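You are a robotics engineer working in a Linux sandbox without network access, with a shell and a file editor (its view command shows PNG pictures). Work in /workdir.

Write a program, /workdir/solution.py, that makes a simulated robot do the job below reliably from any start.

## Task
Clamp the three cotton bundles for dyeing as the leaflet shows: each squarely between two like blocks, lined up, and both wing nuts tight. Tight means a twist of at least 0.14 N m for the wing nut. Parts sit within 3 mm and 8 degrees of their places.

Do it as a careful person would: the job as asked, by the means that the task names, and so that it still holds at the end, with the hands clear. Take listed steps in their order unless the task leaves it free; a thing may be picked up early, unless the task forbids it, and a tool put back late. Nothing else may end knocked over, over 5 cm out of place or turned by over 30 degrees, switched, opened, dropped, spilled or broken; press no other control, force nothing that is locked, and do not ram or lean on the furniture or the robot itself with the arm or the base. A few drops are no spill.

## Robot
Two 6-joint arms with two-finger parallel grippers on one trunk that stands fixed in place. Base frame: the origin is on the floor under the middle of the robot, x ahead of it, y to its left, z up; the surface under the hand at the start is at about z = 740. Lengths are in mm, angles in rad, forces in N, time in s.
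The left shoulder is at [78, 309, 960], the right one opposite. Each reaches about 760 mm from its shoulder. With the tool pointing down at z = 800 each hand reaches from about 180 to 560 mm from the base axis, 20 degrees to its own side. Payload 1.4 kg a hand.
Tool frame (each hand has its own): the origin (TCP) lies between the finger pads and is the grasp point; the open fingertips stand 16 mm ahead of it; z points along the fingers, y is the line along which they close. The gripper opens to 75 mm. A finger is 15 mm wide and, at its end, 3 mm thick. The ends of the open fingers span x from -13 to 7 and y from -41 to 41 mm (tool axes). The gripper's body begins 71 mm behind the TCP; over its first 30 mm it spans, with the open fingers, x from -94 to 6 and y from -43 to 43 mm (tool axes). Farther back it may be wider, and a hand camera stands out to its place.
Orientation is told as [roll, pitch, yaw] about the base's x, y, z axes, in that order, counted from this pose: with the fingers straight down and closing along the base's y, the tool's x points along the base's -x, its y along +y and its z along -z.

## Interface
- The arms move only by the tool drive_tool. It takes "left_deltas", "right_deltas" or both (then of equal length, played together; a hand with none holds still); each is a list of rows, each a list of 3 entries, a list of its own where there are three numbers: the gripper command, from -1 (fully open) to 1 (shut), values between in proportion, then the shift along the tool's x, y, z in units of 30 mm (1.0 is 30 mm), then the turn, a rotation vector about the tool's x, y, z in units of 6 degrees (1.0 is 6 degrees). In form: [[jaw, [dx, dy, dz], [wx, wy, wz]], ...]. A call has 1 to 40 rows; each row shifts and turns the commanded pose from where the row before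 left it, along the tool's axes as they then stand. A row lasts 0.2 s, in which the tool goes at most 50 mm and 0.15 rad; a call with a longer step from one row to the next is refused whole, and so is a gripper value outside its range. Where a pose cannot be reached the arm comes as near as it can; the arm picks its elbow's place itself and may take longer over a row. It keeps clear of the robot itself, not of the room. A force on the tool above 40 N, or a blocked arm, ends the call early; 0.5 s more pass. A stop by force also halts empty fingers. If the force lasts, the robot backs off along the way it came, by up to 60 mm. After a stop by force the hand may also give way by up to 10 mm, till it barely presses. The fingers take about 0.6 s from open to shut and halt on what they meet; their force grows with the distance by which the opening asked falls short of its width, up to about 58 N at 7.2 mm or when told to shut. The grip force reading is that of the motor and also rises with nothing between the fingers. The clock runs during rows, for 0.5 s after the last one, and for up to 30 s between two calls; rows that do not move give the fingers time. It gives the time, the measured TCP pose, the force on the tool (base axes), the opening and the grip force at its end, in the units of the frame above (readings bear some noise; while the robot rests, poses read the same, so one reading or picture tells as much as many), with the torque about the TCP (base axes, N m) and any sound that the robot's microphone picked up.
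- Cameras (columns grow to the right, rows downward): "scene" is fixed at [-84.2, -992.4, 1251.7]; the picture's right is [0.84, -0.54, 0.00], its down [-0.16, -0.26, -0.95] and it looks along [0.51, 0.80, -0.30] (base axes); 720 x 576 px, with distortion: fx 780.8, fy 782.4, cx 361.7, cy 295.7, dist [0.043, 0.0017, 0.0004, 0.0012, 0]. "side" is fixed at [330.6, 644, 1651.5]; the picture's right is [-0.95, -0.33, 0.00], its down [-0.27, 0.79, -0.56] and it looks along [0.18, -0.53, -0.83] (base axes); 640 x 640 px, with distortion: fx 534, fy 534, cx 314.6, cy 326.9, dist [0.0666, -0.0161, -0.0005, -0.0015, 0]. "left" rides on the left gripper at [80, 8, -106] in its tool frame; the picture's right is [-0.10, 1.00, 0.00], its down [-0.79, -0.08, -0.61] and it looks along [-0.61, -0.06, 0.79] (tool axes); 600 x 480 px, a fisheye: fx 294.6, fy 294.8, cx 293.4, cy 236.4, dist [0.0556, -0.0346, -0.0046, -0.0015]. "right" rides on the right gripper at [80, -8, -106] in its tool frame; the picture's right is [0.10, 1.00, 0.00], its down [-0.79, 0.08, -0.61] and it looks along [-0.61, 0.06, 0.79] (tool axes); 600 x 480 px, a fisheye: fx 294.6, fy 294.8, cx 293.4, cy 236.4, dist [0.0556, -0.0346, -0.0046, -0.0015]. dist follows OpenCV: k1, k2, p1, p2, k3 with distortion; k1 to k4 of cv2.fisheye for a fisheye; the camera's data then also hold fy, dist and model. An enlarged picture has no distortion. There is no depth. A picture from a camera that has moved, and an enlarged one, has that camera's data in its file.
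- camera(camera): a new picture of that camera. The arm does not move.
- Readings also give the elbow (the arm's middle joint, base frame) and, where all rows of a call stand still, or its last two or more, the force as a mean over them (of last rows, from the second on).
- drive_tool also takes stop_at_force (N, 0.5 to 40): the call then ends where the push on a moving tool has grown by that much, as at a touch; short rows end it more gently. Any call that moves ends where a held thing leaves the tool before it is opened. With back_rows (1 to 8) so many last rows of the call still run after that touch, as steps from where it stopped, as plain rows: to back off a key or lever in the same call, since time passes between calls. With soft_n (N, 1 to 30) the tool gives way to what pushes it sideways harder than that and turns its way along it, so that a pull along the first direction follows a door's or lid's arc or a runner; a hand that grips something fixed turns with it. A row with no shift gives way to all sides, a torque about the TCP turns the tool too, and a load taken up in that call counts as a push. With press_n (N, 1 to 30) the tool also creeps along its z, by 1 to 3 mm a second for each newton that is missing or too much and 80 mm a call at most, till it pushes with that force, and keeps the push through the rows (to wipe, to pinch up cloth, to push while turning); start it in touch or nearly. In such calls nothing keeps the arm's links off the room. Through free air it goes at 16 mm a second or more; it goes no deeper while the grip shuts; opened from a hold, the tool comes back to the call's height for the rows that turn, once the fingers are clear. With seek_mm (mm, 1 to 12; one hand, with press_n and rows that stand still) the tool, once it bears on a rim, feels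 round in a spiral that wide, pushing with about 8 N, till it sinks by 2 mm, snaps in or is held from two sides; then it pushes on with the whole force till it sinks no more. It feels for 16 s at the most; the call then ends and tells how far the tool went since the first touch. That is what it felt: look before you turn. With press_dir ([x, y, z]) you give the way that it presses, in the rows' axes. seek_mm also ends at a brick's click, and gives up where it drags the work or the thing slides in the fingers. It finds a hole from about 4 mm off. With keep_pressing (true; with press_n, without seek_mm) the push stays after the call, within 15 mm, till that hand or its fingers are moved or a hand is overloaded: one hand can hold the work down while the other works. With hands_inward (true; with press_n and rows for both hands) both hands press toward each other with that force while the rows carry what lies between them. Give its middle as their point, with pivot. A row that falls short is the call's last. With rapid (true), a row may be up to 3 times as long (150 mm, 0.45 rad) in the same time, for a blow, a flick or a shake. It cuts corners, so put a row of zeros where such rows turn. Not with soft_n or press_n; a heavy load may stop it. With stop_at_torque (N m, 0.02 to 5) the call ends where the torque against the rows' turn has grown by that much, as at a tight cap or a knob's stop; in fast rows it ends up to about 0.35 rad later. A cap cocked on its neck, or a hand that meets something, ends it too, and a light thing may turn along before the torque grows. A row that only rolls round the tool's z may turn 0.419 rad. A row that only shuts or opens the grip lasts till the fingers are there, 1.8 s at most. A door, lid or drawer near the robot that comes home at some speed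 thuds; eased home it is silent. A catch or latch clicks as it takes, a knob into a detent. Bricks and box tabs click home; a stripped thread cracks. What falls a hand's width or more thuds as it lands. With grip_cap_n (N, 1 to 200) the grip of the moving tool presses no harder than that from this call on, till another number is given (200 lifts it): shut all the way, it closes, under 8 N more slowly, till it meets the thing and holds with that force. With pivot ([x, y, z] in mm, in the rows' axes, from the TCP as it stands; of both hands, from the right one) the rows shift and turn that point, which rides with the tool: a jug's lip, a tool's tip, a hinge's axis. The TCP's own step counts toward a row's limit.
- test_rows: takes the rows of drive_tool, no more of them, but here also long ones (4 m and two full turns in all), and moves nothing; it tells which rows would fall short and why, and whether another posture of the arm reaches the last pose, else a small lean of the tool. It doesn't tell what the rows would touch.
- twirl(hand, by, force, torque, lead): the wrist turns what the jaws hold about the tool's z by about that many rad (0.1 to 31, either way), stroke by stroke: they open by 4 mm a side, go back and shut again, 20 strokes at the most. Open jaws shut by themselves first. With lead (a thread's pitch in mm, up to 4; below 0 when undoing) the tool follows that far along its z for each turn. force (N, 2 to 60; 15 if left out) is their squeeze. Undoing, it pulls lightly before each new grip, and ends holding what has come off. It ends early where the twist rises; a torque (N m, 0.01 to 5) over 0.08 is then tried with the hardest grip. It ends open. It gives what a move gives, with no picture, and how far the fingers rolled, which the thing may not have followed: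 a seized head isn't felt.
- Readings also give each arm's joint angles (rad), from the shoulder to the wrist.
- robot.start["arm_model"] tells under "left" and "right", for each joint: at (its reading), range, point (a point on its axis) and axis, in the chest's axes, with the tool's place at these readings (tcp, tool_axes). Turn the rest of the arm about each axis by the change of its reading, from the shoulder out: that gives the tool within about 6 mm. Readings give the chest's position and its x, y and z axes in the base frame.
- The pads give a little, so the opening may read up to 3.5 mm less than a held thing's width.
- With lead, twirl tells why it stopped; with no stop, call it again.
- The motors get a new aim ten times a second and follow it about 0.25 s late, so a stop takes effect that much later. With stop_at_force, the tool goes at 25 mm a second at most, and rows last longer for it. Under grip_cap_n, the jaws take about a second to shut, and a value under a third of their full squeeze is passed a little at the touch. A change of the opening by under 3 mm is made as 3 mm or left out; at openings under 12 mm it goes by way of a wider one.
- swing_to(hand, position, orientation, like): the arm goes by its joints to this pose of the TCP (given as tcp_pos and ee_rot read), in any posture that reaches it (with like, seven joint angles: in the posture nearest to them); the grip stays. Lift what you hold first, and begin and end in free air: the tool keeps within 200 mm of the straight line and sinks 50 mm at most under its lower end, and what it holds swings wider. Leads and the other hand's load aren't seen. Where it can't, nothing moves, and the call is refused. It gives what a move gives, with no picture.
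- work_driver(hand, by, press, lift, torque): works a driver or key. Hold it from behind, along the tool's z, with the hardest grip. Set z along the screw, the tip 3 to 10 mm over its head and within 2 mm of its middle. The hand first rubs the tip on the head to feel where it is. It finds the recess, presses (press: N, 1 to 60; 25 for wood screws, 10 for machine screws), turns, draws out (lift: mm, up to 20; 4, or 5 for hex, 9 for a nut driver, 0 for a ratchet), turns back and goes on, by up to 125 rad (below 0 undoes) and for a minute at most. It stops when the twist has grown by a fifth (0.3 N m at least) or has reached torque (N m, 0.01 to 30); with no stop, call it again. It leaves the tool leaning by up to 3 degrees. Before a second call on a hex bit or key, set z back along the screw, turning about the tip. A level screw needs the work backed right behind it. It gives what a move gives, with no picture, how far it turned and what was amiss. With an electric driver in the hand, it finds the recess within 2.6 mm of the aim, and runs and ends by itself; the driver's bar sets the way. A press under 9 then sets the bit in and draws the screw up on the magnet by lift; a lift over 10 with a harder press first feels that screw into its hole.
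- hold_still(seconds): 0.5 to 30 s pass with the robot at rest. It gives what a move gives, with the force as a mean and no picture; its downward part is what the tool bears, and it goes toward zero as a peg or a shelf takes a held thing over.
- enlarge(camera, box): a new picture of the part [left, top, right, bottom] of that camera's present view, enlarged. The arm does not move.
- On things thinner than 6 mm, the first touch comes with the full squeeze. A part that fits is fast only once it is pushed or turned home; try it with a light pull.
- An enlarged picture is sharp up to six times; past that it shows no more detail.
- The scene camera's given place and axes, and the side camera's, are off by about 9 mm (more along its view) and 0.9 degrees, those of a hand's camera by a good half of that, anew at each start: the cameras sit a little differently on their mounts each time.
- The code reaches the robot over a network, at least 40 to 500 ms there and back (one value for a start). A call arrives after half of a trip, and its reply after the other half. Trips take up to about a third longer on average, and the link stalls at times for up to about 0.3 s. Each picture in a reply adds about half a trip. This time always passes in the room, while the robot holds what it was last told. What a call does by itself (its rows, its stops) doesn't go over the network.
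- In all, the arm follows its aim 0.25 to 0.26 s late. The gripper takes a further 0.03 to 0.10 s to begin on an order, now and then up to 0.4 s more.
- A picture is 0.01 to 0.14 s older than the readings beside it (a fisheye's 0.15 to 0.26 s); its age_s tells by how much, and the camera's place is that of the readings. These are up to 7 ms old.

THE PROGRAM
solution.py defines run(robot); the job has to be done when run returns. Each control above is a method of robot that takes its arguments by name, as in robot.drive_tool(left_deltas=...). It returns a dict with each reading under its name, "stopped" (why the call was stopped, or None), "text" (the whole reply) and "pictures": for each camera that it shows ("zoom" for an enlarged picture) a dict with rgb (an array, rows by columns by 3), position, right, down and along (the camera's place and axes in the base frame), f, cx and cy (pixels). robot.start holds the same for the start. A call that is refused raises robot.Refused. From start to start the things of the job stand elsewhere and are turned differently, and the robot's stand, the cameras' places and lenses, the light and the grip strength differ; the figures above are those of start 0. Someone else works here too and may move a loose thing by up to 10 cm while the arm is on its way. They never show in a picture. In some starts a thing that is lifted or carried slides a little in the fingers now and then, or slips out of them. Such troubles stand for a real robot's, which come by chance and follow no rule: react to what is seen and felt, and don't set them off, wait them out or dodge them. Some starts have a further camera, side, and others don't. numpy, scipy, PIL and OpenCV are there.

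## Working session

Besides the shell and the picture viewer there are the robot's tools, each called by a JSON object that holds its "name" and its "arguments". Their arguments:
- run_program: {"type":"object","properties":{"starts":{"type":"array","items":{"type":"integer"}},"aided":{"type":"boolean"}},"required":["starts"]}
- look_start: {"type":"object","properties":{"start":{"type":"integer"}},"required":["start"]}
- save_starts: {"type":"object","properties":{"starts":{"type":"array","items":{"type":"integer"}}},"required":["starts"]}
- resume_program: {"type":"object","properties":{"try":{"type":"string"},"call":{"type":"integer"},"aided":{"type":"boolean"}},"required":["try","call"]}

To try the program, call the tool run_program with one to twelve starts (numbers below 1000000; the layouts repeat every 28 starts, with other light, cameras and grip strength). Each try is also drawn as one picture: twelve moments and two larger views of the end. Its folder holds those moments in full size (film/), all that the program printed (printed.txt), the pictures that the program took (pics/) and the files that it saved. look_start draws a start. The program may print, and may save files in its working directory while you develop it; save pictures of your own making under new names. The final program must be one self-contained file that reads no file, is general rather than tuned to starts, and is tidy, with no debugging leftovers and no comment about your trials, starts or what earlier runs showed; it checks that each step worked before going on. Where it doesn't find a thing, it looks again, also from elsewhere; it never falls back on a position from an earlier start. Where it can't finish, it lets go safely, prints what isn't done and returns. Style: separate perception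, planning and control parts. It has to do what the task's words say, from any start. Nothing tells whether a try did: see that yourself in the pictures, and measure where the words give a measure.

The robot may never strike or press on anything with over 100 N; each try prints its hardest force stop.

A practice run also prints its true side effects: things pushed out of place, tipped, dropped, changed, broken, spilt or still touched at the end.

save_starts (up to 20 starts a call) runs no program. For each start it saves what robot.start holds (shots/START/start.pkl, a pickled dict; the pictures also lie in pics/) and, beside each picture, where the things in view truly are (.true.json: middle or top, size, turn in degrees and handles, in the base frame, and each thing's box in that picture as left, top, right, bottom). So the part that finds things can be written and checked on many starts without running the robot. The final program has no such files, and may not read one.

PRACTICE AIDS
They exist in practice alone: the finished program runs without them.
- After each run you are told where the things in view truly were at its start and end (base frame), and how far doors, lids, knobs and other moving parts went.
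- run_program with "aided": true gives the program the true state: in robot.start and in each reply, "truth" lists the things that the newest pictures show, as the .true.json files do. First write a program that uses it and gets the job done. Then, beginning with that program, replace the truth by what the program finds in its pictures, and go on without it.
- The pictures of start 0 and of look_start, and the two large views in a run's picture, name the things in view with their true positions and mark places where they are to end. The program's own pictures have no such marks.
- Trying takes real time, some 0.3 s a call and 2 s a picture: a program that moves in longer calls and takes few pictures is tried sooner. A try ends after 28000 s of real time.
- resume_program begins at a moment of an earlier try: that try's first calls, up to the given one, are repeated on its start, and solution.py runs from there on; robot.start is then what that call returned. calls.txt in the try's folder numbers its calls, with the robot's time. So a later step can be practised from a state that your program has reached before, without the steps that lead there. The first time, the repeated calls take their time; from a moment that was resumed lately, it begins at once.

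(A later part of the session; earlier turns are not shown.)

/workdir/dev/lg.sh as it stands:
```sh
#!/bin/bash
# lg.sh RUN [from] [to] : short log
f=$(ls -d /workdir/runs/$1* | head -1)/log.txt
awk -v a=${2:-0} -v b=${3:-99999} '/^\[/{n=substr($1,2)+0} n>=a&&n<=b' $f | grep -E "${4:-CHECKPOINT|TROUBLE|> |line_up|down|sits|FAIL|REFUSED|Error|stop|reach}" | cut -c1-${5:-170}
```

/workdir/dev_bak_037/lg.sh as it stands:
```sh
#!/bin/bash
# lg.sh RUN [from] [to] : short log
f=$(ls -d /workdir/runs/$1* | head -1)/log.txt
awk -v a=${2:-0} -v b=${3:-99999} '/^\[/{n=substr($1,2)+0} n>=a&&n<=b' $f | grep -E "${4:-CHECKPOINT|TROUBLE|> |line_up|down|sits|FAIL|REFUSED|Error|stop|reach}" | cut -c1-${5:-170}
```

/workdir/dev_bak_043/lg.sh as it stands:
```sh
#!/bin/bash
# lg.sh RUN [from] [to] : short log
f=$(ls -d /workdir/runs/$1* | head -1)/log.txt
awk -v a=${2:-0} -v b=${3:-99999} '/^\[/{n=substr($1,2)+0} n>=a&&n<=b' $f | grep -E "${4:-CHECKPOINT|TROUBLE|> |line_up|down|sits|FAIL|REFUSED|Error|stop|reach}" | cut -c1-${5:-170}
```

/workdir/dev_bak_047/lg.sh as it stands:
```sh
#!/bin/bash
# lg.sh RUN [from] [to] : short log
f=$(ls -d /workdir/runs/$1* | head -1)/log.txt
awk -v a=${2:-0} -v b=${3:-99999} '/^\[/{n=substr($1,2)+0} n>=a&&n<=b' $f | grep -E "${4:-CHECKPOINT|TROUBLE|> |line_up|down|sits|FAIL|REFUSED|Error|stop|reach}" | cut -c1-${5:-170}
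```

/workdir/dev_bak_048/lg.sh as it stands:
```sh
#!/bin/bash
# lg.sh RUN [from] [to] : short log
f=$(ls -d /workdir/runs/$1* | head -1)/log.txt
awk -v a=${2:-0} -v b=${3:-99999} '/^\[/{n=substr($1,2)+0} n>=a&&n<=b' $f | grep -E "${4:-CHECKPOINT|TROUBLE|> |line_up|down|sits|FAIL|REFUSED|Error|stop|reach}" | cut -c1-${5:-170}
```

{"name": "run_program", "arguments": {"starts": [140,143,144,148,126,127,129,131,132,136,137,139], "aided": true}}

```text
start 140: the program ran to its end; ended at 894 s after 408 calls; force stops 0; side effects: none; picture: runs/058_start140/film.png
truly, at the start (base frame, mm): dye clamp base middle [471.0, 164.0, 784.0], turned 112.0 degrees; round resist block middle [446.0, 381.0, 748.0], turned -107.0 degrees; round resist block middle [591.0, 423.0, 748.0], turned -81.0 degrees; folded cotton bundle middle [555.0, -46.0, 750.0], turned -11.0 degrees; square resist block middle [373.0, 444.0, 748.0], turned -38.0 degrees; square resist block middle [584.0, 513.0, 748.0], turned -95.0 degrees; folded cotton bundle middle [499.0, -128.0, 750.0], turned -88.0 degrees; triangle resist block middle [433.0, 502.0, 748.0], turned -84.0 degrees; triangle resist block middle [624.0, 249.0, 748.0], turned -71.0 degrees; folded cotton bundle middle [565.0, -320.0, 750.0], turned -94.0 degrees; clamp bar middle [661.0, -140.0, 746.0], turned 95.0 degrees; wing nut middle [393.0, -43.0, 750.0], turned 12.0 degrees; wing nut middle [355.0, -219.0, 750.0], turned -27.0 degrees
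truly, at the end (base frame, mm): dye clamp base middle [403.0, 199.0, 784.0], turned 105.0 degrees; round resist block middle [422.0, 125.0, 760.0], turned 180.0 degrees; round resist block middle [422.0, 126.0, 796.0], turned -109.0 degrees; folded cotton bundle middle [384.0, 273.0, 778.0], turned -75.0 degrees; square resist block middle [403.0, 198.0, 760.0], turned -76.0 degrees; square resist block middle [404.0, 198.0, 796.0], turned -76.0 degrees; folded cotton bundle middle [403.0, 199.0, 778.0], turned 14.0 degrees; triangle resist block middle [392.0, 268.0, 760.0], turned -136.0 degrees; triangle resist block middle [389.0, 279.0, 796.0], turned -16.0 degrees; folded cotton bundle middle [422.0, 126.0, 778.0], turned -75.0 degrees; clamp bar middle [524.0, -160.0, 746.0], turned 98.0 degrees; wing nut middle [393.0, -43.0, 750.0], turned 12.0 degrees; wing nut middle [355.0, -219.0, 750.0], turned -27.0 degrees; centre medallion middle [455.0, -715.0, 744.0], turned -90.0 degrees
Stopped: a step did not work out.
Not done: the bar is not in place; the wing nut by the round blocks is not in place; the wing nut by the triangle blocks is not in place; the wing nut by the round blocks is not tight; the wing nut by the triangle blocks is not tight.
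ro(-0 1|-0) sq(-1 0|-1) tr(-1 -0|-1) bu(1 1|0) bu(-0 0|-1) bu(0 -1|0) ro(1 1|-0) sq(-1 -1|-1) tr(-0 0|-1)
calls 408 sim 893.1 cpu 240 missing []

start 143: the program ran to its end; ended at 1433 s after 770 calls; force stops 0; side effects: none; picture: runs/058_start143/film.png
truly, at the start (base frame, mm): dye clamp base middle [483.0, 265.0, 784.0], turned 120.0 degrees; round resist block middle [430.0, 481.0, 748.0], turned -86.0 degrees; round resist block middle [520.0, 542.0, 748.0], turned -115.0 degrees; folded cotton bundle middle [557.0, 15.0, 750.0], turned -104.0 degrees; square resist block middle [456.0, 571.0, 748.0], turned -98.0 degrees; square resist block middle [526.0, 675.0, 748.0], turned -146.0 degrees; folded cotton bundle middle [591.0, -83.0, 750.0], turned 104.0 degrees; triangle resist block middle [387.0, 614.0, 748.0], turned -104.0 degrees; triangle resist block middle [508.0, 474.0, 748.0], turned -66.0 degrees; folded cotton bundle middle [548.0, -223.0, 750.0], turned -66.0 degrees; clamp bar middle [688.0, 353.0, 746.0], turned -107.0 degrees; wing nut middle [519.0, -59.0, 750.0], turned 75.0 degrees; wing nut middle [470.0, 38.0, 750.0], turned 20.0 degrees
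truly, at the end (base frame, mm): dye clamp base middle [451.0, 258.0, 784.0], turned 107.0 degrees; round resist block middle [474.0, 185.0, 796.0], turned -155.0 degrees; round resist block middle [474.0, 185.0, 760.0], turned 148.0 degrees; folded cotton bundle middle [428.0, 331.0, 778.0], turned -163.0 degrees; square resist block middle [451.0, 257.0, 760.0], turned -73.0 degrees; square resist block middle [451.0, 256.0, 796.0], turned -164.0 degrees; folded cotton bundle middle [451.0, 256.0, 778.0], turned 107.0 degrees; triangle resist block middle [437.0, 326.0, 796.0], turned -133.0 degrees; triangle resist block middle [438.0, 326.0, 760.0], turned -133.0 degrees; folded cotton bundle middle [474.0, 185.0, 778.0], turned -162.0 degrees; clamp bar middle [451.0, 257.0, 810.0], turned 107.0 degrees; wing nut middle [412.0, 382.0, 826.0], turned 97.0 degrees; wing nut middle [490.0, 133.0, 826.0], turned 153.0 degrees; centre medallion middle [455.0, -615.0, 744.0], turned -90.0 degrees; red fabric petal middle [401.0, -715.0, 746.0], turned -88.0 degrees; blue fabric petal middle [506.0, -716.0, 746.0], turned -79.0 degrees
The three bundles are clamped and both wing nuts are tight.
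ro(-1 -1|0) sq(-1 0|0) tr(-2 -0|-0) bu(-1 -1|1) bu(-2 1|0) bu(1 1|0) ro(-1 -1|0) sq(-2 1|-1) tr(-1 1|-0) ba(-1 0|0) nu(-1 -1|826) nu(-0 1|826)
calls 770 sim 1433.1 cpu 258 missing []

start 144: the program ran to its end; ended at 1983 s after 859 calls; force stops 0; side effects: none; picture: runs/058_start144/film.png
truly, at the start (base frame, mm): dye clamp base middle [475.0, 152.0, 784.0], turned -74.0 degrees; round resist block middle [421.0, 408.0, 748.0], turned -65.0 degrees; round resist block middle [487.0, 374.0, 748.0], turned -110.0 degrees; folded cotton bundle middle [708.0, 17.0, 750.0], turned -122.0 degrees; square resist block middle [398.0, 480.0, 748.0], turned 69.0 degrees; square resist block middle [574.0, 513.0, 748.0], turned -88.0 degrees; folded cotton bundle middle [612.0, -104.0, 750.0], turned -14.0 degrees; triangle resist block middle [470.0, 595.0, 748.0], turned -88.0 degrees; triangle resist block middle [623.0, 329.0, 748.0], turned -105.0 degrees; folded cotton bundle middle [557.0, -210.0, 750.0], turned -127.0 degrees; clamp bar middle [701.0, 370.0, 746.0], turned 86.0 degrees; wing nut middle [418.0, -95.0, 750.0], turned -155.0 degrees; wing nut middle [467.0, -147.0, 750.0], turned -55.0 degrees
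truly, at the end (base frame, mm): dye clamp base middle [430.0, 166.0, 784.0], turned -93.0 degrees; round resist block middle [434.0, 241.0, 796.0], turned -62.0 degrees; round resist block middle [434.0, 241.0, 760.0], turned 160.0 degrees; folded cotton bundle middle [425.0, 90.0, 778.0], turned 176.0 degrees; square resist block middle [431.0, 165.0, 760.0], turned -3.0 degrees; square resist block middle [430.0, 165.0, 796.0], turned -93.0 degrees; folded cotton bundle middle [430.0, 165.0, 778.0], turned 177.0 degrees; triangle resist block middle [428.0, 89.0, 760.0], turned -93.0 degrees; triangle resist block middle [427.0, 90.0, 796.0], turned -93.0 degrees; folded cotton bundle middle [435.0, 242.0, 778.0], turned 87.0 degrees; clamp bar middle [430.0, 166.0, 810.0], turned -93.0 degrees; wing nut middle [437.0, 296.0, 826.0], turned -76.0 degrees; wing nut middle [423.0, 36.0, 826.0], turned -54.0 degrees; centre medallion middle [505.0, -665.0, 744.0], turned -90.0 degrees; red fabric petal middle [451.0, -765.0, 746.0], turned -88.0 degrees
The three bundles are clamped and both wing nuts are tight.
ro(1 0|0) sq(1 1|0) tr(1 -0|0) bu(-0 1|0) bu(1 0|0) bu(0 -1|-1) ro(1 0|0) sq(1 0|0) tr(0 -1|0) ba(0 0|0) nu(-0 0|826) nu(0 -0|826)
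calls 859 sim 1981.9 cpu 309 missing []

start 148: the program ran to its end; ended at 1301 s after 678 calls; force stops 0; side effects: none; picture: runs/058_start148/film.png
truly, at the start (base frame, mm): dye clamp base middle [391.0, 47.0, 784.0], turned -71.0 degrees; round resist block middle [382.0, 247.0, 748.0], turned 77.0 degrees; round resist block middle [549.0, 430.0, 748.0], turned -90.0 degrees; folded cotton bundle middle [451.0, -162.0, 750.0], turned -161.0 degrees; square resist block middle [408.0, 369.0, 748.0], turned 99.0 degrees; square resist block middle [432.0, 499.0, 748.0], turned -68.0 degrees; folded cotton bundle middle [532.0, -241.0, 750.0], turned -103.0 degrees; triangle resist block middle [336.0, 387.0, 748.0], turned 84.0 degrees; triangle resist block middle [501.0, 247.0, 748.0], turned -49.0 degrees; folded cotton bundle middle [446.0, -374.0, 750.0], turned -69.0 degrees; clamp bar middle [586.0, -15.0, 746.0], turned 85.0 degrees; wing nut middle [340.0, -193.0, 750.0], turned -141.0 degrees; wing nut middle [436.0, -297.0, 750.0], turned -6.0 degrees
truly, at the end (base frame, mm): dye clamp base middle [318.0, 44.0, 784.0], turned -96.0 degrees; round resist block middle [325.0, 119.0, 796.0], turned 22.0 degrees; round resist block middle [326.0, 120.0, 760.0], turned -176.0 degrees; folded cotton bundle middle [326.0, 119.0, 778.0], turned -97.0 degrees; square resist block middle [317.0, 44.0, 760.0], turned 84.0 degrees; square resist block middle [317.0, 43.0, 796.0], turned -96.0 degrees; folded cotton bundle middle [318.0, 44.0, 778.0], turned -6.0 degrees; triangle resist block middle [303.0, -26.0, 796.0], turned 24.0 degrees; triangle resist block middle [312.0, -32.0, 760.0], turned -96.0 degrees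; folded cotton bundle middle [310.0, -32.0, 778.0], turned -6.0 degrees; clamp bar middle [318.0, 44.0, 810.0], turned 84.0 degrees; wing nut middle [332.0, 173.0, 826.0], turned -105.0 degrees; wing nut middle [304.0, -86.0, 826.0], turned 22.0 degrees; centre medallion middle [405.0, -765.0, 744.0], turned -90.0 degrees
The three bundles are clamped and both wing nuts are tight.
ro(-0 0|0) sq(0 -1|0) tr(0 -0|0) bu(1 0|-1) bu(0 0|0) bu(0 -0|0) ro(1 -1|0) sq(1 -1|0) tr(1 -0|0) ba(0 0|0) nu(0 0|826) nu(1 -0|826)
calls 678 sim 1300.6 cpu 236 missing []

start 126: the program ran to its end; ended at 1353 s after 694 calls; force stops 0; side effects: none; picture: runs/058_start126/film.png
truly, at the start (base frame, mm): dye clamp base middle [484.0, 130.0, 784.0], turned -89.0 degrees; round resist block middle [378.0, 336.0, 748.0], turned -125.0 degrees; round resist block middle [561.0, 388.0, 748.0], turned -130.0 degrees; folded cotton bundle middle [385.0, -4.0, 750.0], turned -141.0 degrees; square resist block middle [354.0, 459.0, 748.0], turned -100.0 degrees; square resist block middle [462.0, 441.0, 748.0], turned 115.0 degrees; folded cotton bundle middle [484.0, -184.0, 750.0], turned 21.0 degrees; triangle resist block middle [350.0, 542.0, 748.0], turned -82.0 degrees; triangle resist block middle [459.0, 345.0, 748.0], turned -80.0 degrees; folded cotton bundle middle [478.0, -306.0, 750.0], turned -68.0 degrees; clamp bar middle [599.0, -47.0, 746.0], turned 86.0 degrees; wing nut middle [393.0, -134.0, 750.0], turned 46.0 degrees; wing nut middle [307.0, -91.0, 750.0], turned 179.0 degrees
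truly, at the end (base frame, mm): dye clamp base middle [446.0, 121.0, 784.0], turned -110.0 degrees; round resist block middle [472.0, 192.0, 760.0], turned 132.0 degrees; round resist block middle [472.0, 191.0, 796.0], turned 180.0 degrees; folded cotton bundle middle [472.0, 192.0, 778.0], turned 159.0 degrees; square resist block middle [446.0, 120.0, 796.0], turned -109.0 degrees; square resist block middle [446.0, 120.0, 760.0], turned 70.0 degrees; folded cotton bundle middle [446.0, 120.0, 778.0], turned 70.0 degrees; triangle resist block middle [411.0, 47.0, 760.0], turned 130.0 degrees; triangle resist block middle [422.0, 48.0, 796.0], turned -111.0 degrees; folded cotton bundle middle [420.0, 49.0, 778.0], turned -20.0 degrees; clamp bar middle [446.0, 120.0, 810.0], turned 70.0 degrees; wing nut middle [402.0, -2.0, 826.0], turned -149.0 degrees; wing nut middle [491.0, 243.0, 826.0], turned -83.0 degrees; centre medallion middle [405.0, -715.0, 744.0], turned -90.0 degrees; red fabric petal middle [351.0, -815.0, 746.0], turned -88.0 degrees
The three bundles are clamped and both wing nuts are tight.
ro(0 0|0) sq(1 0|0) tr(0 -0|0) bu(0 0|-1) bu(1 0|0) bu(1 0|0) ro(1 0|-0) sq(1 0|1) tr(1 0|-1) ba(1 0|0) nu(-0 1|826) nu(1 1|826)
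calls 694 sim 1352.5 cpu 254 missing []

start 127: the program ran to its end; ended at 1384 s after 738 calls; force stops 0; side effects: none; picture: runs/058_start127/film.png
truly, at the start (base frame, mm): dye clamp base middle [446.0, 133.0, 784.0], turned 117.0 degrees; round resist block middle [376.0, 352.0, 748.0], turned -67.0 degrees; round resist block middle [567.0, 442.0, 748.0], turned -89.0 degrees; folded cotton bundle middle [447.0, -89.0, 750.0], turned -59.0 degrees; square resist block middle [415.0, 442.0, 748.0], turned -48.0 degrees; square resist block middle [515.0, 527.0, 748.0], turned 23.0 degrees; folded cotton bundle middle [614.0, -205.0, 750.0], turned -75.0 degrees; triangle resist block middle [409.0, 531.0, 748.0], turned -59.0 degrees; triangle resist block middle [526.0, 370.0, 748.0], turned -87.0 degrees; folded cotton bundle middle [473.0, -318.0, 750.0], turned 84.0 degrees; clamp bar middle [592.0, 117.0, 746.0], turned -87.0 degrees; wing nut middle [423.0, -185.0, 750.0], turned -158.0 degrees; wing nut middle [310.0, -124.0, 750.0], turned -171.0 degrees
truly, at the end (base frame, mm): dye clamp base middle [395.0, 150.0, 784.0], turned 99.0 degrees; round resist block middle [406.0, 75.0, 796.0], turned -89.0 degrees; round resist block middle [406.0, 75.0, 760.0], turned -161.0 degrees; folded cotton bundle middle [407.0, 74.0, 778.0], turned 9.0 degrees; square resist block middle [395.0, 149.0, 796.0], turned -82.0 degrees; square resist block middle [395.0, 150.0, 760.0], turned 9.0 degrees; folded cotton bundle middle [383.0, 227.0, 778.0], turned 8.0 degrees; triangle resist block middle [392.0, 221.0, 760.0], turned -141.0 degrees; triangle resist block middle [390.0, 220.0, 796.0], turned -141.0 degrees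; folded cotton bundle middle [395.0, 149.0, 778.0], turned 99.0 degrees; clamp bar middle [394.0, 151.0, 810.0], turned -81.0 degrees; wing nut middle [375.0, 279.0, 826.0], turned -65.0 degrees; wing nut middle [415.0, 22.0, 826.0], turned -65.0 degrees; centre medallion middle [405.0, -715.0, 744.0], turned -90.0 degrees; red fabric petal middle [351.0, -815.0, 746.0], turned -88.0 degrees
The three bundles are clamped and both wing nuts are tight.
ro(0 1|0) sq(0 0|0) tr(0 -1|-0) bu(-1 0|0) bu(-1 0|0) bu(2 -0|-1) ro(0 1|-0) sq(-1 0|-1) tr(-1 1|-0) ba(1 1|0) nu(0 0|826) nu(1 -0|826)
calls 738 sim 1383.8 cpu 257 missing []

start 129: the program ran to its end; ended at 1591 s after 853 calls; force stops 0; side effects: none; picture: runs/058_start129/film.png
truly, at the start (base frame, mm): dye clamp base middle [477.0, 258.0, 784.0], turned 129.0 degrees; round resist block middle [378.0, 462.0, 748.0], turned -80.0 degrees; round resist block middle [590.0, 552.0, 748.0], turned -119.0 degrees; folded cotton bundle middle [574.0, 12.0, 750.0], turned 7.0 degrees; square resist block middle [491.0, 569.0, 748.0], turned -90.0 degrees; square resist block middle [625.0, 613.0, 748.0], turned 81.0 degrees; folded cotton bundle middle [606.0, -117.0, 750.0], turned -83.0 degrees; triangle resist block middle [387.0, 660.0, 748.0], turned -54.0 degrees; triangle resist block middle [508.0, 457.0, 748.0], turned -74.0 degrees; folded cotton bundle middle [504.0, -215.0, 750.0], turned -67.0 degrees; clamp bar middle [664.0, 343.0, 746.0], turned -94.0 degrees; wing nut middle [400.0, 61.0, 750.0], turned -155.0 degrees; wing nut middle [343.0, -76.0, 750.0], turned -69.0 degrees
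truly, at the end (base frame, mm): dye clamp base middle [434.0, 250.0, 784.0], turned 107.0 degrees; round resist block middle [455.0, 178.0, 760.0], turned -171.0 degrees; round resist block middle [454.0, 177.0, 796.0], turned -166.0 degrees; folded cotton bundle middle [434.0, 250.0, 778.0], turned 17.0 degrees; square resist block middle [433.0, 250.0, 760.0], turned -73.0 degrees; square resist block middle [433.0, 250.0, 796.0], turned 107.0 degrees; folded cotton bundle middle [412.0, 324.0, 778.0], turned -163.0 degrees; triangle resist block middle [419.0, 320.0, 796.0], turned -134.0 degrees; triangle resist block middle [420.0, 320.0, 760.0], turned -134.0 degrees; folded cotton bundle middle [455.0, 178.0, 778.0], turned -163.0 degrees; clamp bar middle [433.0, 251.0, 810.0], turned 107.0 degrees; wing nut middle [396.0, 375.0, 826.0], turned -53.0 degrees; wing nut middle [472.0, 126.0, 826.0], turned -36.0 degrees; centre medallion middle [455.0, -615.0, 744.0], turned -90.0 degrees; red fabric petal middle [401.0, -715.0, 746.0], turned -88.0 degrees; blue fabric petal middle [506.0, -716.0, 746.0], turned -79.0 degrees
The three bundles are clamped and both wing nuts are tight.
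ro(1 1|0) sq(0 1|0) tr(1 -0|-1) bu(1 1|0) bu(0 0|0) bu(1 -1|0) ro(0 2|0) sq(0 1|0) tr(1 1|-1) ba(1 1|0) nu(0 -0|826) nu(1 -0|826)
calls 853 sim 1590.5 cpu 310 missing []

start 131: the program ran to its end; ended at 1489 s after 591 calls; force stops 4, the hardest at 47 N; side effects: none; picture: runs/058_start131/film.png
truly, at the start (base frame, mm): dye clamp base middle [456.0, 139.0, 784.0], turned 54.0 degrees; round resist block middle [375.0, 326.0, 748.0], turned -115.0 degrees; round resist block middle [537.0, 459.0, 748.0], turned -126.0 degrees; folded cotton bundle middle [539.0, -82.0, 750.0], turned -112.0 degrees; square resist block middle [348.0, 395.0, 748.0], turned -99.0 degrees; square resist block middle [582.0, 529.0, 748.0], turned -134.0 degrees; folded cotton bundle middle [546.0, -184.0, 750.0], turned -70.0 degrees; triangle resist block middle [339.0, 492.0, 748.0], turned -72.0 degrees; triangle resist block middle [526.0, 370.0, 748.0], turned -94.0 degrees; folded cotton bundle middle [508.0, -317.0, 750.0], turned -85.0 degrees; clamp bar middle [639.0, -1.0, 746.0], turned 98.0 degrees; wing nut middle [374.0, -138.0, 750.0], turned -110.0 degrees; wing nut middle [454.0, -123.0, 750.0], turned 173.0 degrees
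truly, at the end (base frame, mm): dye clamp base middle [461.0, 145.0, 784.0], turned 53.0 degrees; round resist block middle [375.0, 326.0, 748.0], turned -115.0 degrees; round resist block middle [415.0, 84.0, 760.0], turned -111.0 degrees; folded cotton bundle middle [346.0, 194.0, 750.0], turned -110.0 degrees; square resist block middle [461.0, 145.0, 760.0], turned -127.0 degrees; square resist block middle [582.0, 529.0, 748.0], turned -134.0 degrees; folded cotton bundle middle [427.0, 102.0, 777.0], turned -42.0 degrees; triangle resist block middle [516.0, 205.0, 760.0], turned -66.0 degrees; triangle resist block middle [526.0, 370.0, 748.0], turned -94.0 degrees; folded cotton bundle middle [470.0, 142.0, 778.0], turned -38.0 degrees; clamp bar middle [639.0, -1.0, 746.0], turned 98.0 degrees; wing nut middle [374.0, -138.0, 750.0], turned -110.0 degrees; wing nut middle [454.0, -123.0, 750.0], turned 173.0 degrees; centre medallion middle [405.0, -715.0, 744.0], turned -90.0 degrees; red fabric petal middle [351.0, -815.0, 746.0], turned -88.0 degrees
Stopped: stopped in row 4 (left hand): the force on the tool passed its limit at 40 N (the readings are from after the stop); the commanded pose is now the measured one.
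Not done: the bundle on the square block is not in place; the bundle on the triangle block is not in place; the upper round block is not in place; the upper square block is not in place; the upper triangle block is not in place; the bar is not in place; the wing nut by the round blocks is not in place; the wing nut by the triangle blocks is not in place; the wing nut by the round blocks is not tight; the wing nut by the triangle blocks is not tight.
ro(-0 0|0) sq(0 0|0) tr(-0 -1|1) bu(21 1|-5)
calls 591 sim 1488.2 cpu 354 missing ['bundle']

start 132: the program ran to its end; ended at 1373 s after 682 calls; force stops 0; side effects: none; picture: runs/058_start132/film.png
truly, at the start (base frame, mm): dye clamp base middle [416.0, 49.0, 784.0], turned -60.0 degrees; round resist block middle [355.0, 260.0, 748.0], turned -62.0 degrees; round resist block middle [559.0, 358.0, 748.0], turned -84.0 degrees; folded cotton bundle middle [441.0, -152.0, 750.0], turned -115.0 degrees; square resist block middle [425.0, 399.0, 748.0], turned -54.0 degrees; square resist block middle [579.0, 472.0, 748.0], turned -87.0 degrees; folded cotton bundle middle [525.0, -172.0, 750.0], turned -66.0 degrees; triangle resist block middle [335.0, 482.0, 748.0], turned -21.0 degrees; triangle resist block middle [558.0, 256.0, 748.0], turned -71.0 degrees; folded cotton bundle middle [515.0, -341.0, 750.0], turned -101.0 degrees; clamp bar middle [611.0, 56.0, 746.0], turned -76.0 degrees; wing nut middle [348.0, -160.0, 750.0], turned -108.0 degrees; wing nut middle [371.0, -295.0, 750.0], turned -61.0 degrees
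truly, at the end (base frame, mm): dye clamp base middle [332.0, 58.0, 784.0], turned -94.0 degrees; round resist block middle [336.0, 133.0, 796.0], turned -121.0 degrees; round resist block middle [337.0, 134.0, 760.0], turned 145.0 degrees; folded cotton bundle middle [327.0, -18.0, 778.0], turned -94.0 degrees; square resist block middle [332.0, 57.0, 796.0], turned -94.0 degrees; square resist block middle [331.0, 58.0, 760.0], turned -94.0 degrees; folded cotton bundle middle [331.0, 57.0, 778.0], turned -4.0 degrees; triangle resist block middle [329.0, -18.0, 796.0], turned -94.0 degrees; triangle resist block middle [319.0, -23.0, 760.0], turned 146.0 degrees; folded cotton bundle middle [336.0, 133.0, 778.0], turned -4.0 degrees; clamp bar middle [331.0, 59.0, 810.0], turned -94.0 degrees; wing nut middle [323.0, -72.0, 826.0], turned -43.0 degrees; wing nut middle [341.0, 188.0, 826.0], turned -99.0 degrees; centre medallion middle [405.0, -765.0, 744.0], turned -90.0 degrees
The three bundles are clamped and both wing nuts are tight.
ro(-0 -0|0) sq(0 -1|0) tr(0 -0|0) bu(1 -1|0) bu(1 -1|0) bu(0 0|0) ro(1 -1|0) sq(1 0|0) tr(0 0|0) ba(-1 -1|0) nu(-0 -0|826) nu(0 0|826)
calls 682 sim 1372.6 cpu 233 missing []

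start 136: the program ran to its end; ended at 1485 s after 735 calls; force stops 0; side effects: none; picture: runs/058_start136/film.png
truly, at the start (base frame, mm): dye clamp base middle [460.0, 92.0, 784.0], turned -14.0 degrees; round resist block middle [425.0, 319.0, 748.0], turned -108.0 degrees; round resist block middle [644.0, 371.0, 748.0], turned -138.0 degrees; folded cotton bundle middle [563.0, -86.0, 750.0], turned -122.0 degrees; square resist block middle [413.0, 397.0, 748.0], turned 52.0 degrees; square resist block middle [582.0, 453.0, 748.0], turned -98.0 degrees; folded cotton bundle middle [651.0, -180.0, 750.0], turned -71.0 degrees; triangle resist block middle [401.0, 470.0, 748.0], turned -59.0 degrees; triangle resist block middle [575.0, 360.0, 748.0], turned -116.0 degrees; folded cotton bundle middle [520.0, -260.0, 750.0], turned -125.0 degrees; clamp bar middle [673.0, 94.0, 746.0], turned -84.0 degrees; wing nut middle [493.0, -136.0, 750.0], turned -92.0 degrees; wing nut middle [376.0, -140.0, 750.0], turned -18.0 degrees
truly, at the end (base frame, mm): dye clamp base middle [416.0, 195.0, 784.0], turned -63.0 degrees; round resist block middle [381.0, 263.0, 760.0], turned -179.0 degrees; round resist block middle [380.0, 262.0, 796.0], turned -171.0 degrees; folded cotton bundle middle [415.0, 195.0, 778.0], turned -152.0 degrees; square resist block middle [415.0, 195.0, 760.0], turned 28.0 degrees; square resist block middle [415.0, 196.0, 796.0], turned -152.0 degrees; folded cotton bundle middle [450.0, 128.0, 778.0], turned -152.0 degrees; triangle resist block middle [447.0, 121.0, 796.0], turned 177.0 degrees; triangle resist block middle [447.0, 120.0, 760.0], turned 178.0 degrees; folded cotton bundle middle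 [381.0, 263.0, 778.0], turned -153.0 degrees; clamp bar middle [416.0, 195.0, 810.0], turned -63.0 degrees; wing nut middle [476.0, 80.0, 826.0], turned -32.0 degrees; wing nut middle [356.0, 311.0, 826.0], turned 99.0 degrees; centre medallion middle [455.0, -715.0, 744.0], turned -90.0 degrees; red fabric petal middle [401.0, -815.0, 746.0], turned -88.0 degrees
The three bundles are clamped and both wing nuts are tight.
ro(-0 -0|-0) sq(-0 -1|1) tr(-1 1|1) bu(-0 -0|0) bu(-0 -1|1) bu(-1 -0|1) ro(-0 -2|-0) sq(-1 -0|1) tr(-1 1|0) ba(0 -0|0) nu(-1 -1|826) nu(-0 1|826)
calls 735 sim 1484.3 cpu 257 missing []

start 137: the program ran to its end; ended at 471 s after 238 calls; force stops 0; side effects: dc cotton is still touched; picture: runs/058_start137/film.png
truly, at the start (base frame, mm): dye clamp base middle [517.0, 87.0, 784.0], turned -79.0 degrees; round resist block middle [412.0, 212.0, 748.0], turned -105.0 degrees; round resist block middle [446.0, 316.0, 748.0], turned -87.0 degrees; folded cotton bundle middle [614.0, -128.0, 750.0], turned -133.0 degrees; square resist block middle [502.0, 389.0, 748.0], turned -83.0 degrees; square resist block middle [683.0, 500.0, 748.0], turned -127.0 degrees; folded cotton bundle middle [569.0, -223.0, 750.0], turned -75.0 degrees; triangle resist block middle [506.0, 469.0, 748.0], turned -66.0 degrees; triangle resist block middle [536.0, 313.0, 748.0], turned -67.0 degrees; folded cotton bundle middle [677.0, -254.0, 750.0], turned -52.0 degrees; clamp bar middle [650.0, 165.0, 746.0], turned -90.0 degrees; wing nut middle [436.0, -149.0, 750.0], turned -103.0 degrees; wing nut middle [393.0, -262.0, 750.0], turned -52.0 degrees
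truly, at the end (base frame, mm): dye clamp base middle [436.0, 144.0, 784.0], turned -97.0 degrees; round resist block middle [446.0, 219.0, 760.0], turned 178.0 degrees; round resist block middle [421.0, 559.0, 748.0], turned -49.0 degrees; folded cotton bundle middle [436.0, 143.0, 778.0], turned -7.0 degrees; square resist block middle [436.0, 143.0, 760.0], turned -98.0 degrees; square resist block middle [683.0, 500.0, 748.0], turned -127.0 degrees; folded cotton bundle middle [446.0, 220.0, 778.0], turned -8.0 degrees; triangle resist block middle [418.0, 64.0, 760.0], turned 143.0 degrees; triangle resist block middle [536.0, 313.0, 748.0], turned -67.0 degrees; folded cotton bundle middle [318.0, -418.0, 927.0], turned -115.0 degrees; clamp bar middle [650.0, 165.0, 746.0], turned -90.0 degrees; wing nut middle [436.0, -149.0, 750.0], turned -103.0 degrees; wing nut middle [393.0, -262.0, 750.0], turned -52.0 degrees; centre medallion middle [505.0, -765.0, 744.0], turned -90.0 degrees
Stopped: the bundle is not seen in the hand.
Not done: the bundle on the triangle block is not in place; the upper round block is not in place; the upper square block is not in place; the upper triangle block is not in place; the bar is not in place; the wing nut by the round blocks is not in place; the wing nut by the triangle blocks is not in place; the wing nut by the round blocks is not tight; the wing nut by the triangle blocks is not tight.
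ro(0 1|0) sq(1 0|-1) tr(0 -1|0) bu(-1 1|-1) bu(1 0|0)
calls 238 sim 470.4 cpu 102 missing []

start 139: the program ran to its end; ended at 1897 s after 792 calls; force stops 0; side effects: none; picture: runs/058_start139/film.png
truly, at the start (base frame, mm): dye clamp base middle [517.0, 119.0, 784.0], turned 80.0 degrees; round resist block middle [357.0, 270.0, 748.0], turned 110.0 degrees; round resist block middle [533.0, 382.0, 748.0], turned 160.0 degrees; folded cotton bundle middle [392.0, -19.0, 750.0], turned -106.0 degrees; square resist block middle [394.0, 379.0, 748.0], turned -71.0 degrees; square resist block middle [496.0, 519.0, 748.0], turned -134.0 degrees; folded cotton bundle middle [556.0, -98.0, 750.0], turned -160.0 degrees; triangle resist block middle [384.0, 503.0, 748.0], turned -36.0 degrees; triangle resist block middle [460.0, 361.0, 748.0], turned -86.0 degrees; folded cotton bundle middle [525.0, -279.0, 750.0], turned -86.0 degrees; clamp bar middle [638.0, -119.0, 746.0], turned -90.0 degrees; wing nut middle [465.0, -94.0, 750.0], turned -130.0 degrees; wing nut middle [330.0, -207.0, 750.0], turned -65.0 degrees
truly, at the end (base frame, mm): dye clamp base middle [481.0, 131.0, 784.0], turned 61.0 degrees; round resist block middle [443.0, 65.0, 760.0], turned 148.0 degrees; round resist block middle [443.0, 64.0, 796.0], turned 151.0 degrees; folded cotton bundle middle [481.0, 132.0, 778.0], turned -29.0 degrees; square resist block middle [480.0, 131.0, 760.0], turned -120.0 degrees; square resist block middle [480.0, 131.0, 796.0], turned 150.0 degrees; folded cotton bundle middle [519.0, 198.0, 778.0], turned 60.0 degrees; triangle resist block middle [527.0, 198.0, 796.0], turned -59.0 degrees; triangle resist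 block middle [527.0, 198.0, 760.0], turned -59.0 degrees; folded cotton bundle middle [443.0, 65.0, 778.0], turned -28.0 degrees; clamp bar middle [481.0, 132.0, 810.0], turned -119.0 degrees; wing nut middle [545.0, 244.0, 826.0], turned -94.0 degrees; wing nut middle [417.0, 18.0, 826.0], turned 27.0 degrees; centre medallion middle [405.0, -765.0, 744.0], turned -90.0 degrees
The three bundles are clamped and both wing nuts are tight.
ro(-0 1|0) sq(-0 1|-1) tr(-1 -1|-0) bu(-0 1|1) bu(1 0|0) bu(1 -1|-1) ro(-1 1|-0) sq(-0 1|-1) tr(-1 -1|-0) ba(1 0|0) nu(0 1|826) nu(-0 -1|826)
calls 792 sim 1896.5 cpu 282 missing []
```

```bash
cd /workdir/dev && echo 140 && bash lg.sh 058_start140 335 410 "bar9|bar 9|TROUBLE|CHECK" 130 | tail -34; echo; echo 137; bash lg.sh 058_start137 195 240 "bundle|TROUBLE" 150 | head -30
```

```text
140
[349 695s]   measure #575 bar 9 OK sup 0.98 shown 0.59 d 203 (-0.3 0.5 -1.3|7.1 -1.0 -0.4) err [-3.2  1.1  0.2] -0.8
[351 700s]   measure #577 bar 9 OK sup 0.96 shown 0.57 d 199 (-2.6 1.5 -3.7|1.2 0.4 0.1) err [-3.4 -0.1 -0.3] -0.7
[357 716s]   measure #579 bar 9 OK sup 0.94 shown 0.80 d 241 (1.1 -8.0 -1.8|-0.8 0.6 0.5) err [-4.   1.  -0.7] -0.2
[357 716s] CHECKPOINT fill bar
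[357 716s] > bring bar9  
[357 716s] CHECKPOINT draw_in bar9  
[359 733s]   measure #580 bar 9 OK sup 0.97 shown 0.44 d 191 (-1.0 0.3 0.3|0.1 1.3 -0.3) err [-4.3  1.  -0.7] -0.5
[365 747s]   measure #582 bar 9 OK sup 0.97 shown 0.75 d 229 (-1.8 -1.8 0.8|-0.9 -0.5 0.2) err [-6.3  0.2 -0.7] -0.2
[365 747s] CHECKPOINT fill bar
[365 747s] > bring bar9  
[365 747s] CHECKPOINT draw_in bar9  
[367 758s]   measure #583 bar 9 OK sup 0.97 shown 0.43 d 188 (1.3 -0.7 0.3|0.0 0.9 -0.3) err [-5.7  0.9 -0.7] -0.6
[373 772s]   measure #585 bar 9 OK sup 0.97 shown 0.64 d 231 (-1.1 -1.6 0.4|-0.8 -0.5 0.3) err [-7.6  0.3 -0.8] -0.2
[373 772s] CHECKPOINT fill bar
[373 772s] > bring bar9  
[373 772s] CHECKPOINT draw_in bar9  
[375 783s]   measure #586 bar 9 OK sup 0.97 shown 0.44 d 190 (1.1 -0.6 0.2|0.0 0.7 -0.2) err [-7.1  0.9 -0.8] -0.5
[381 798s]   measure #588 bar 9 OK sup 0.97 shown 0.65 d 232 (-2.1 -6.3 0.6|-0.7 -0.6 0.4) err [-7.3  0.1 -1. ] -0.1
[381 798s] CHECKPOINT fill bar
[381 798s] > bring bar9  
[381 798s] CHECKPOINT draw_in bar9  
[383 809s]   measure #589 bar 9 OK sup 0.97 shown 0.43 d 189 (1.0 -0.6 0.4|0.0 0.6 -0.3) err [-6.9  0.6 -1. ] -0.4
[389 824s]   measure #591 bar 9 OK sup 0.96 shown 0.65 d 233 (-0.8 -5.1 0.5|-0.7 -0.6 0.2) err [-8.5  0.5 -1.1] -0.2
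[389 824s] CHECKPOINT fill bar
[389 824s] > bring bar9  
[389 824s] CHECKPOINT draw_in bar9  
[391 841s]   measure #592 bar 9 OK sup 0.97 shown 0.53 d 202 (-0.2 -0.2 -4.5|-0.2 -0.7 -0.5) err [-7.7  0.3 -1.4] -0.8
[397 856s]   measure #594 bar 9 OK sup 0.95 shown 0.80 d 236 (-4.8 -6.2 1.6|1.5 0.3 0.4) err [-6.3 -2.5 -1.6] -0.4
[397 856s] CHECKPOINT fill bar
[397 856s] > bring bar9  
[397 856s] CHECKPOINT draw_in bar9  
[399 866s]   measure #595 bar 9 OK sup 0.97 shown 0.54 d 197 (1.3 1.7 -0.8|3.8 -0.6 -0.3) err [-6.6 -2.7 -1.5] -0.8
[405 881s]   measure #597 bar 9 OK sup 0.94 shown 0.81 d 240 (2.0 -3.0 -1.9|-0.9 0.6 0.5) err [-6.1 -1.  -1.7] -0.3
[407 893s] CHECKPOINT end

137
[195 425s]   measure #280 bundle 8 FAIL sup 0.65 shown 0.68 d 147 (-2.1 -2.1 1.4|-0.5 0.2 -1.3) 
[195 425s] TROUBLE in set_down the bundle is not seen in the hand
[195 425s] TROUBLE in bring the bundle is not seen in the hand
[195 425s] TROUBLE in fill the bundle is not seen in the hand
[195 425s] > set_down bundle8 
[198 431s]   measure #281 bundle 8 FAIL sup 0.64 shown 0.70 d 147 (-1.3 -2.7 1.4|-0.4 -0.1 0.5) 
[199 431s]   measure #282 bundle 8 FAIL sup 0.67 shown 0.70 d 147 (-1.4 -2.3 1.2|-0.4 0.1 0.4) 
[199 431s] TROUBLE in set_down the bundle is not seen in the hand
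[199 431s] TROUBLE in recover the bundle is not seen in the hand
[199 431s] > set_down bundle8 
[202 434s]   measure #283 bundle 8 FAIL sup 0.69 shown 0.70 d 147 (-1.3 -2.8 1.3|-0.4 -0.1 0.5) 
[203 434s]   measure #284 bundle 8 FAIL sup 0.67 shown 0.70 d 147 (-1.4 -2.5 1.2|-0.3 0.2 0.3) 
[203 434s] TROUBLE in set_down the bundle is not seen in the hand
[203 434s] TROUBLE in recover the bundle is not seen in the hand
[203 434s] > set_down bundle8 
[206 438s]   measure #285 bundle 8 FAIL sup 0.66 shown 0.70 d 147 (-1.3 -2.8 1.3|-0.4 -0.1 0.5) 
[207 438s]   measure #286 bundle 8 FAIL sup 0.67 shown 0.71 d 147 (-1.4 -2.3 1.2|-0.3 0.1 0.5) 
[207 438s] TROUBLE in set_down the bundle is not seen in the hand
[207 438s] TROUBLE in recover the bundle is not seen in the hand
[207 438s] > set_down bundle8 
[210 441s]   measure #287 bundle 8 FAIL sup 0.65 shown 0.70 d 147 (-1.3 -2.7 1.4|-0.4 -0.1 0.5) 
[211 441s]   measure #288 bundle 8 FAIL sup 0.65 shown 0.71 d 147 (-1.5 -2.3 1.2|-0.3 0.2 0.4) 
[211 441s] TROUBLE in set_down the bundle is not seen in the hand
[211 441s] TROUBLE in recover the bundle is not seen in the hand
[211 441s] > set_down bundle8 
[214 444s]   measure #289 bundle 8 FAIL sup 0.67 shown 0.70 d 147 (-1.3 -2.7 1.4|-0.4 -0.1 0.5) 
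[215 444s]   measure #290 bundle 8 FAIL sup 0.66 shown 0.70 d 147 (-1.3 -2.3 1.2|-0.3 0.0 0.7) 
[215 444s] TROUBLE in set_down the bundle is not seen in the hand
[215 444s] TROUBLE in recover the bundle is not seen in the hand
[215 444s] > set_down bundle8 
```

```bash
cd /workdir/dev && bash lg.sh 058_start131 100 600 "TROUBLE in (take|insert|set_down|fill)|CHECK|sits|> (take|insert)" 130 | awk '!(/TROUBLE in fill/ && p==$1){print} {p=$1}' | head -60
```

```text
[119 218s]   sits lower triangle block (0.3 1.1 1.2|-0.5 -0.1 0.0)
[119 218s] CHECKPOINT fill bundle on the round block
[119 218s] > take bundle6 right
[126 240s] > insert bundle6 bundle on the round block
[142 260s]   sits bundle on the round block (-0.5 0.4 0.0|0.0 -0.3 0.1)
[142 260s] CHECKPOINT fill bundle on the square block
[142 260s] > take bundle8 right
[148 277s] > insert bundle8 bundle on the square block
[167 301s]   sits bundle on the square block (-0.3 -2.4 0.1|-0.4 -0.1 0.2)
[167 301s] CHECKPOINT fill bundle on the square block
[167 301s] > take bundle8 left
[171 316s] TROUBLE in take the bundle is not where it was
[209 441s] CHECKPOINT fill bundle on the square block
[209 441s] > take bundle7 right
[215 459s] > insert bundle7 bundle on the square block
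[243 504s] TROUBLE in insert the arm did not get there
[289 650s] CHECKPOINT fill bundle on the square block
[289 650s] > take bundle7 right
[295 669s] > insert bundle7 bundle on the square block
[305 690s] TROUBLE in insert the arm did not get there
[306 695s] TROUBLE in set_down the arm did not get there
[353 839s] CHECKPOINT fill bundle on the square block
[353 839s] > take bundle7 right
[359 858s] > insert bundle7 bundle on the square block
[376 894s] TROUBLE in insert stopped in row 12 (right hand): the force on the tool passed its limit at 42 N (the readings are from
[422 1039s] CHECKPOINT fill bundle on the square block
[422 1039s] > take bundle7 left
[435 1077s] CHECKPOINT fill bundle on the square block
[435 1077s] > take bundle7 left
[441 1091s] > insert bundle7 bundle on the square block
[454 1115s] TROUBLE in insert stopped in row 5 (left hand): the force on the tool passed its limit at 47 N (the readings are from 
[499 1251s] CHECKPOINT fill bundle on the square block
[499 1251s] > take bundle7 left
[506 1271s] > insert bundle7 bundle on the square block
[519 1295s] TROUBLE in insert stopped in row 4 (left hand): the force on the tool passed its limit at 47 N (the readings are from 
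[564 1428s] CHECKPOINT fill bundle on the square block
[564 1428s] > take bundle7 left
[571 1447s] > insert bundle7 bundle on the square block
[581 1467s] TROUBLE in insert stopped in row 4 (left hand): the force on the tool passed its limit at 40 N (the readings are from 
[590 1488s] CHECKPOINT end
```

```bash
cd /workdir; ls; ls dev; wc -l dev/p*.py; ls runs | tail -15
```

```text
dev
dev_bak_037
dev_bak_043
dev_bak_047
dev_bak_048
dump.py
layouts.py
m.png
m1.png
m2.png
m_scene.png
m_side.png
pics
runs
shots
solution.py
solution_049.py
start0
bias.py
bias2.py
build.py
cal.pkl
cal2.pkl
common.py
e1.py
e2.py
e3.py
e4.py
ed.py
end049.txt
fitview.py
g1.py
g10.py
g11.py
g12.py
g2.py
g3.py
g4.py
g5.py
g6.py
g7.py
g8.py
g9.py
kin.py
lg.sh
lib.py
m_bar.py
m_drag.py
m_drag2.py
m_none.py
m_nut.py
m_nut2.py
m_nut3.py
m_nut4.py
m_nuts.py
m_recheck.py
m_rest.py
m_slab.py
m_stack.py
m_track.py
mont.py
p0_geometry.py
p1_shapes.py
p2_vision.py
p3_arm.py
p4_scene.py
p5_plan.py
p6_control.py
p7_job.py
pics.py
rock.py
t_bars.py
t_barsize.py
t_cam.py
t_col.py
t_col2.py
t_cover.py
t_draw.py
t_draw2.py
t_leaf.py
t_match.py
t_nut.py
t_plan.py
t_replay.py
t_resid.py
t_size.py
t_str.py
t_strip.py
t_stroke.py
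t_watch.py
tail.py
v0.py
verify.py
w1.txt
w2.txt
walk.py
   116 dev/p0_geometry.py
   193 dev/p1_shapes.py
   332 dev/p2_vision.py
   247 dev/p3_arm.py
   264 dev/p4_scene.py
   399 dev/p5_plan.py
   142 dev/p6_control.py
   550 dev/p7_job.py
     6 dev/pics.py
  2249 total
055_start114
056_start114
057_start115
058_start126
058_start127
058_start129
058_start131
058_start132
058_start136
058_start137
058_start139
058_start140
058_start143
058_start144
058_start148
```

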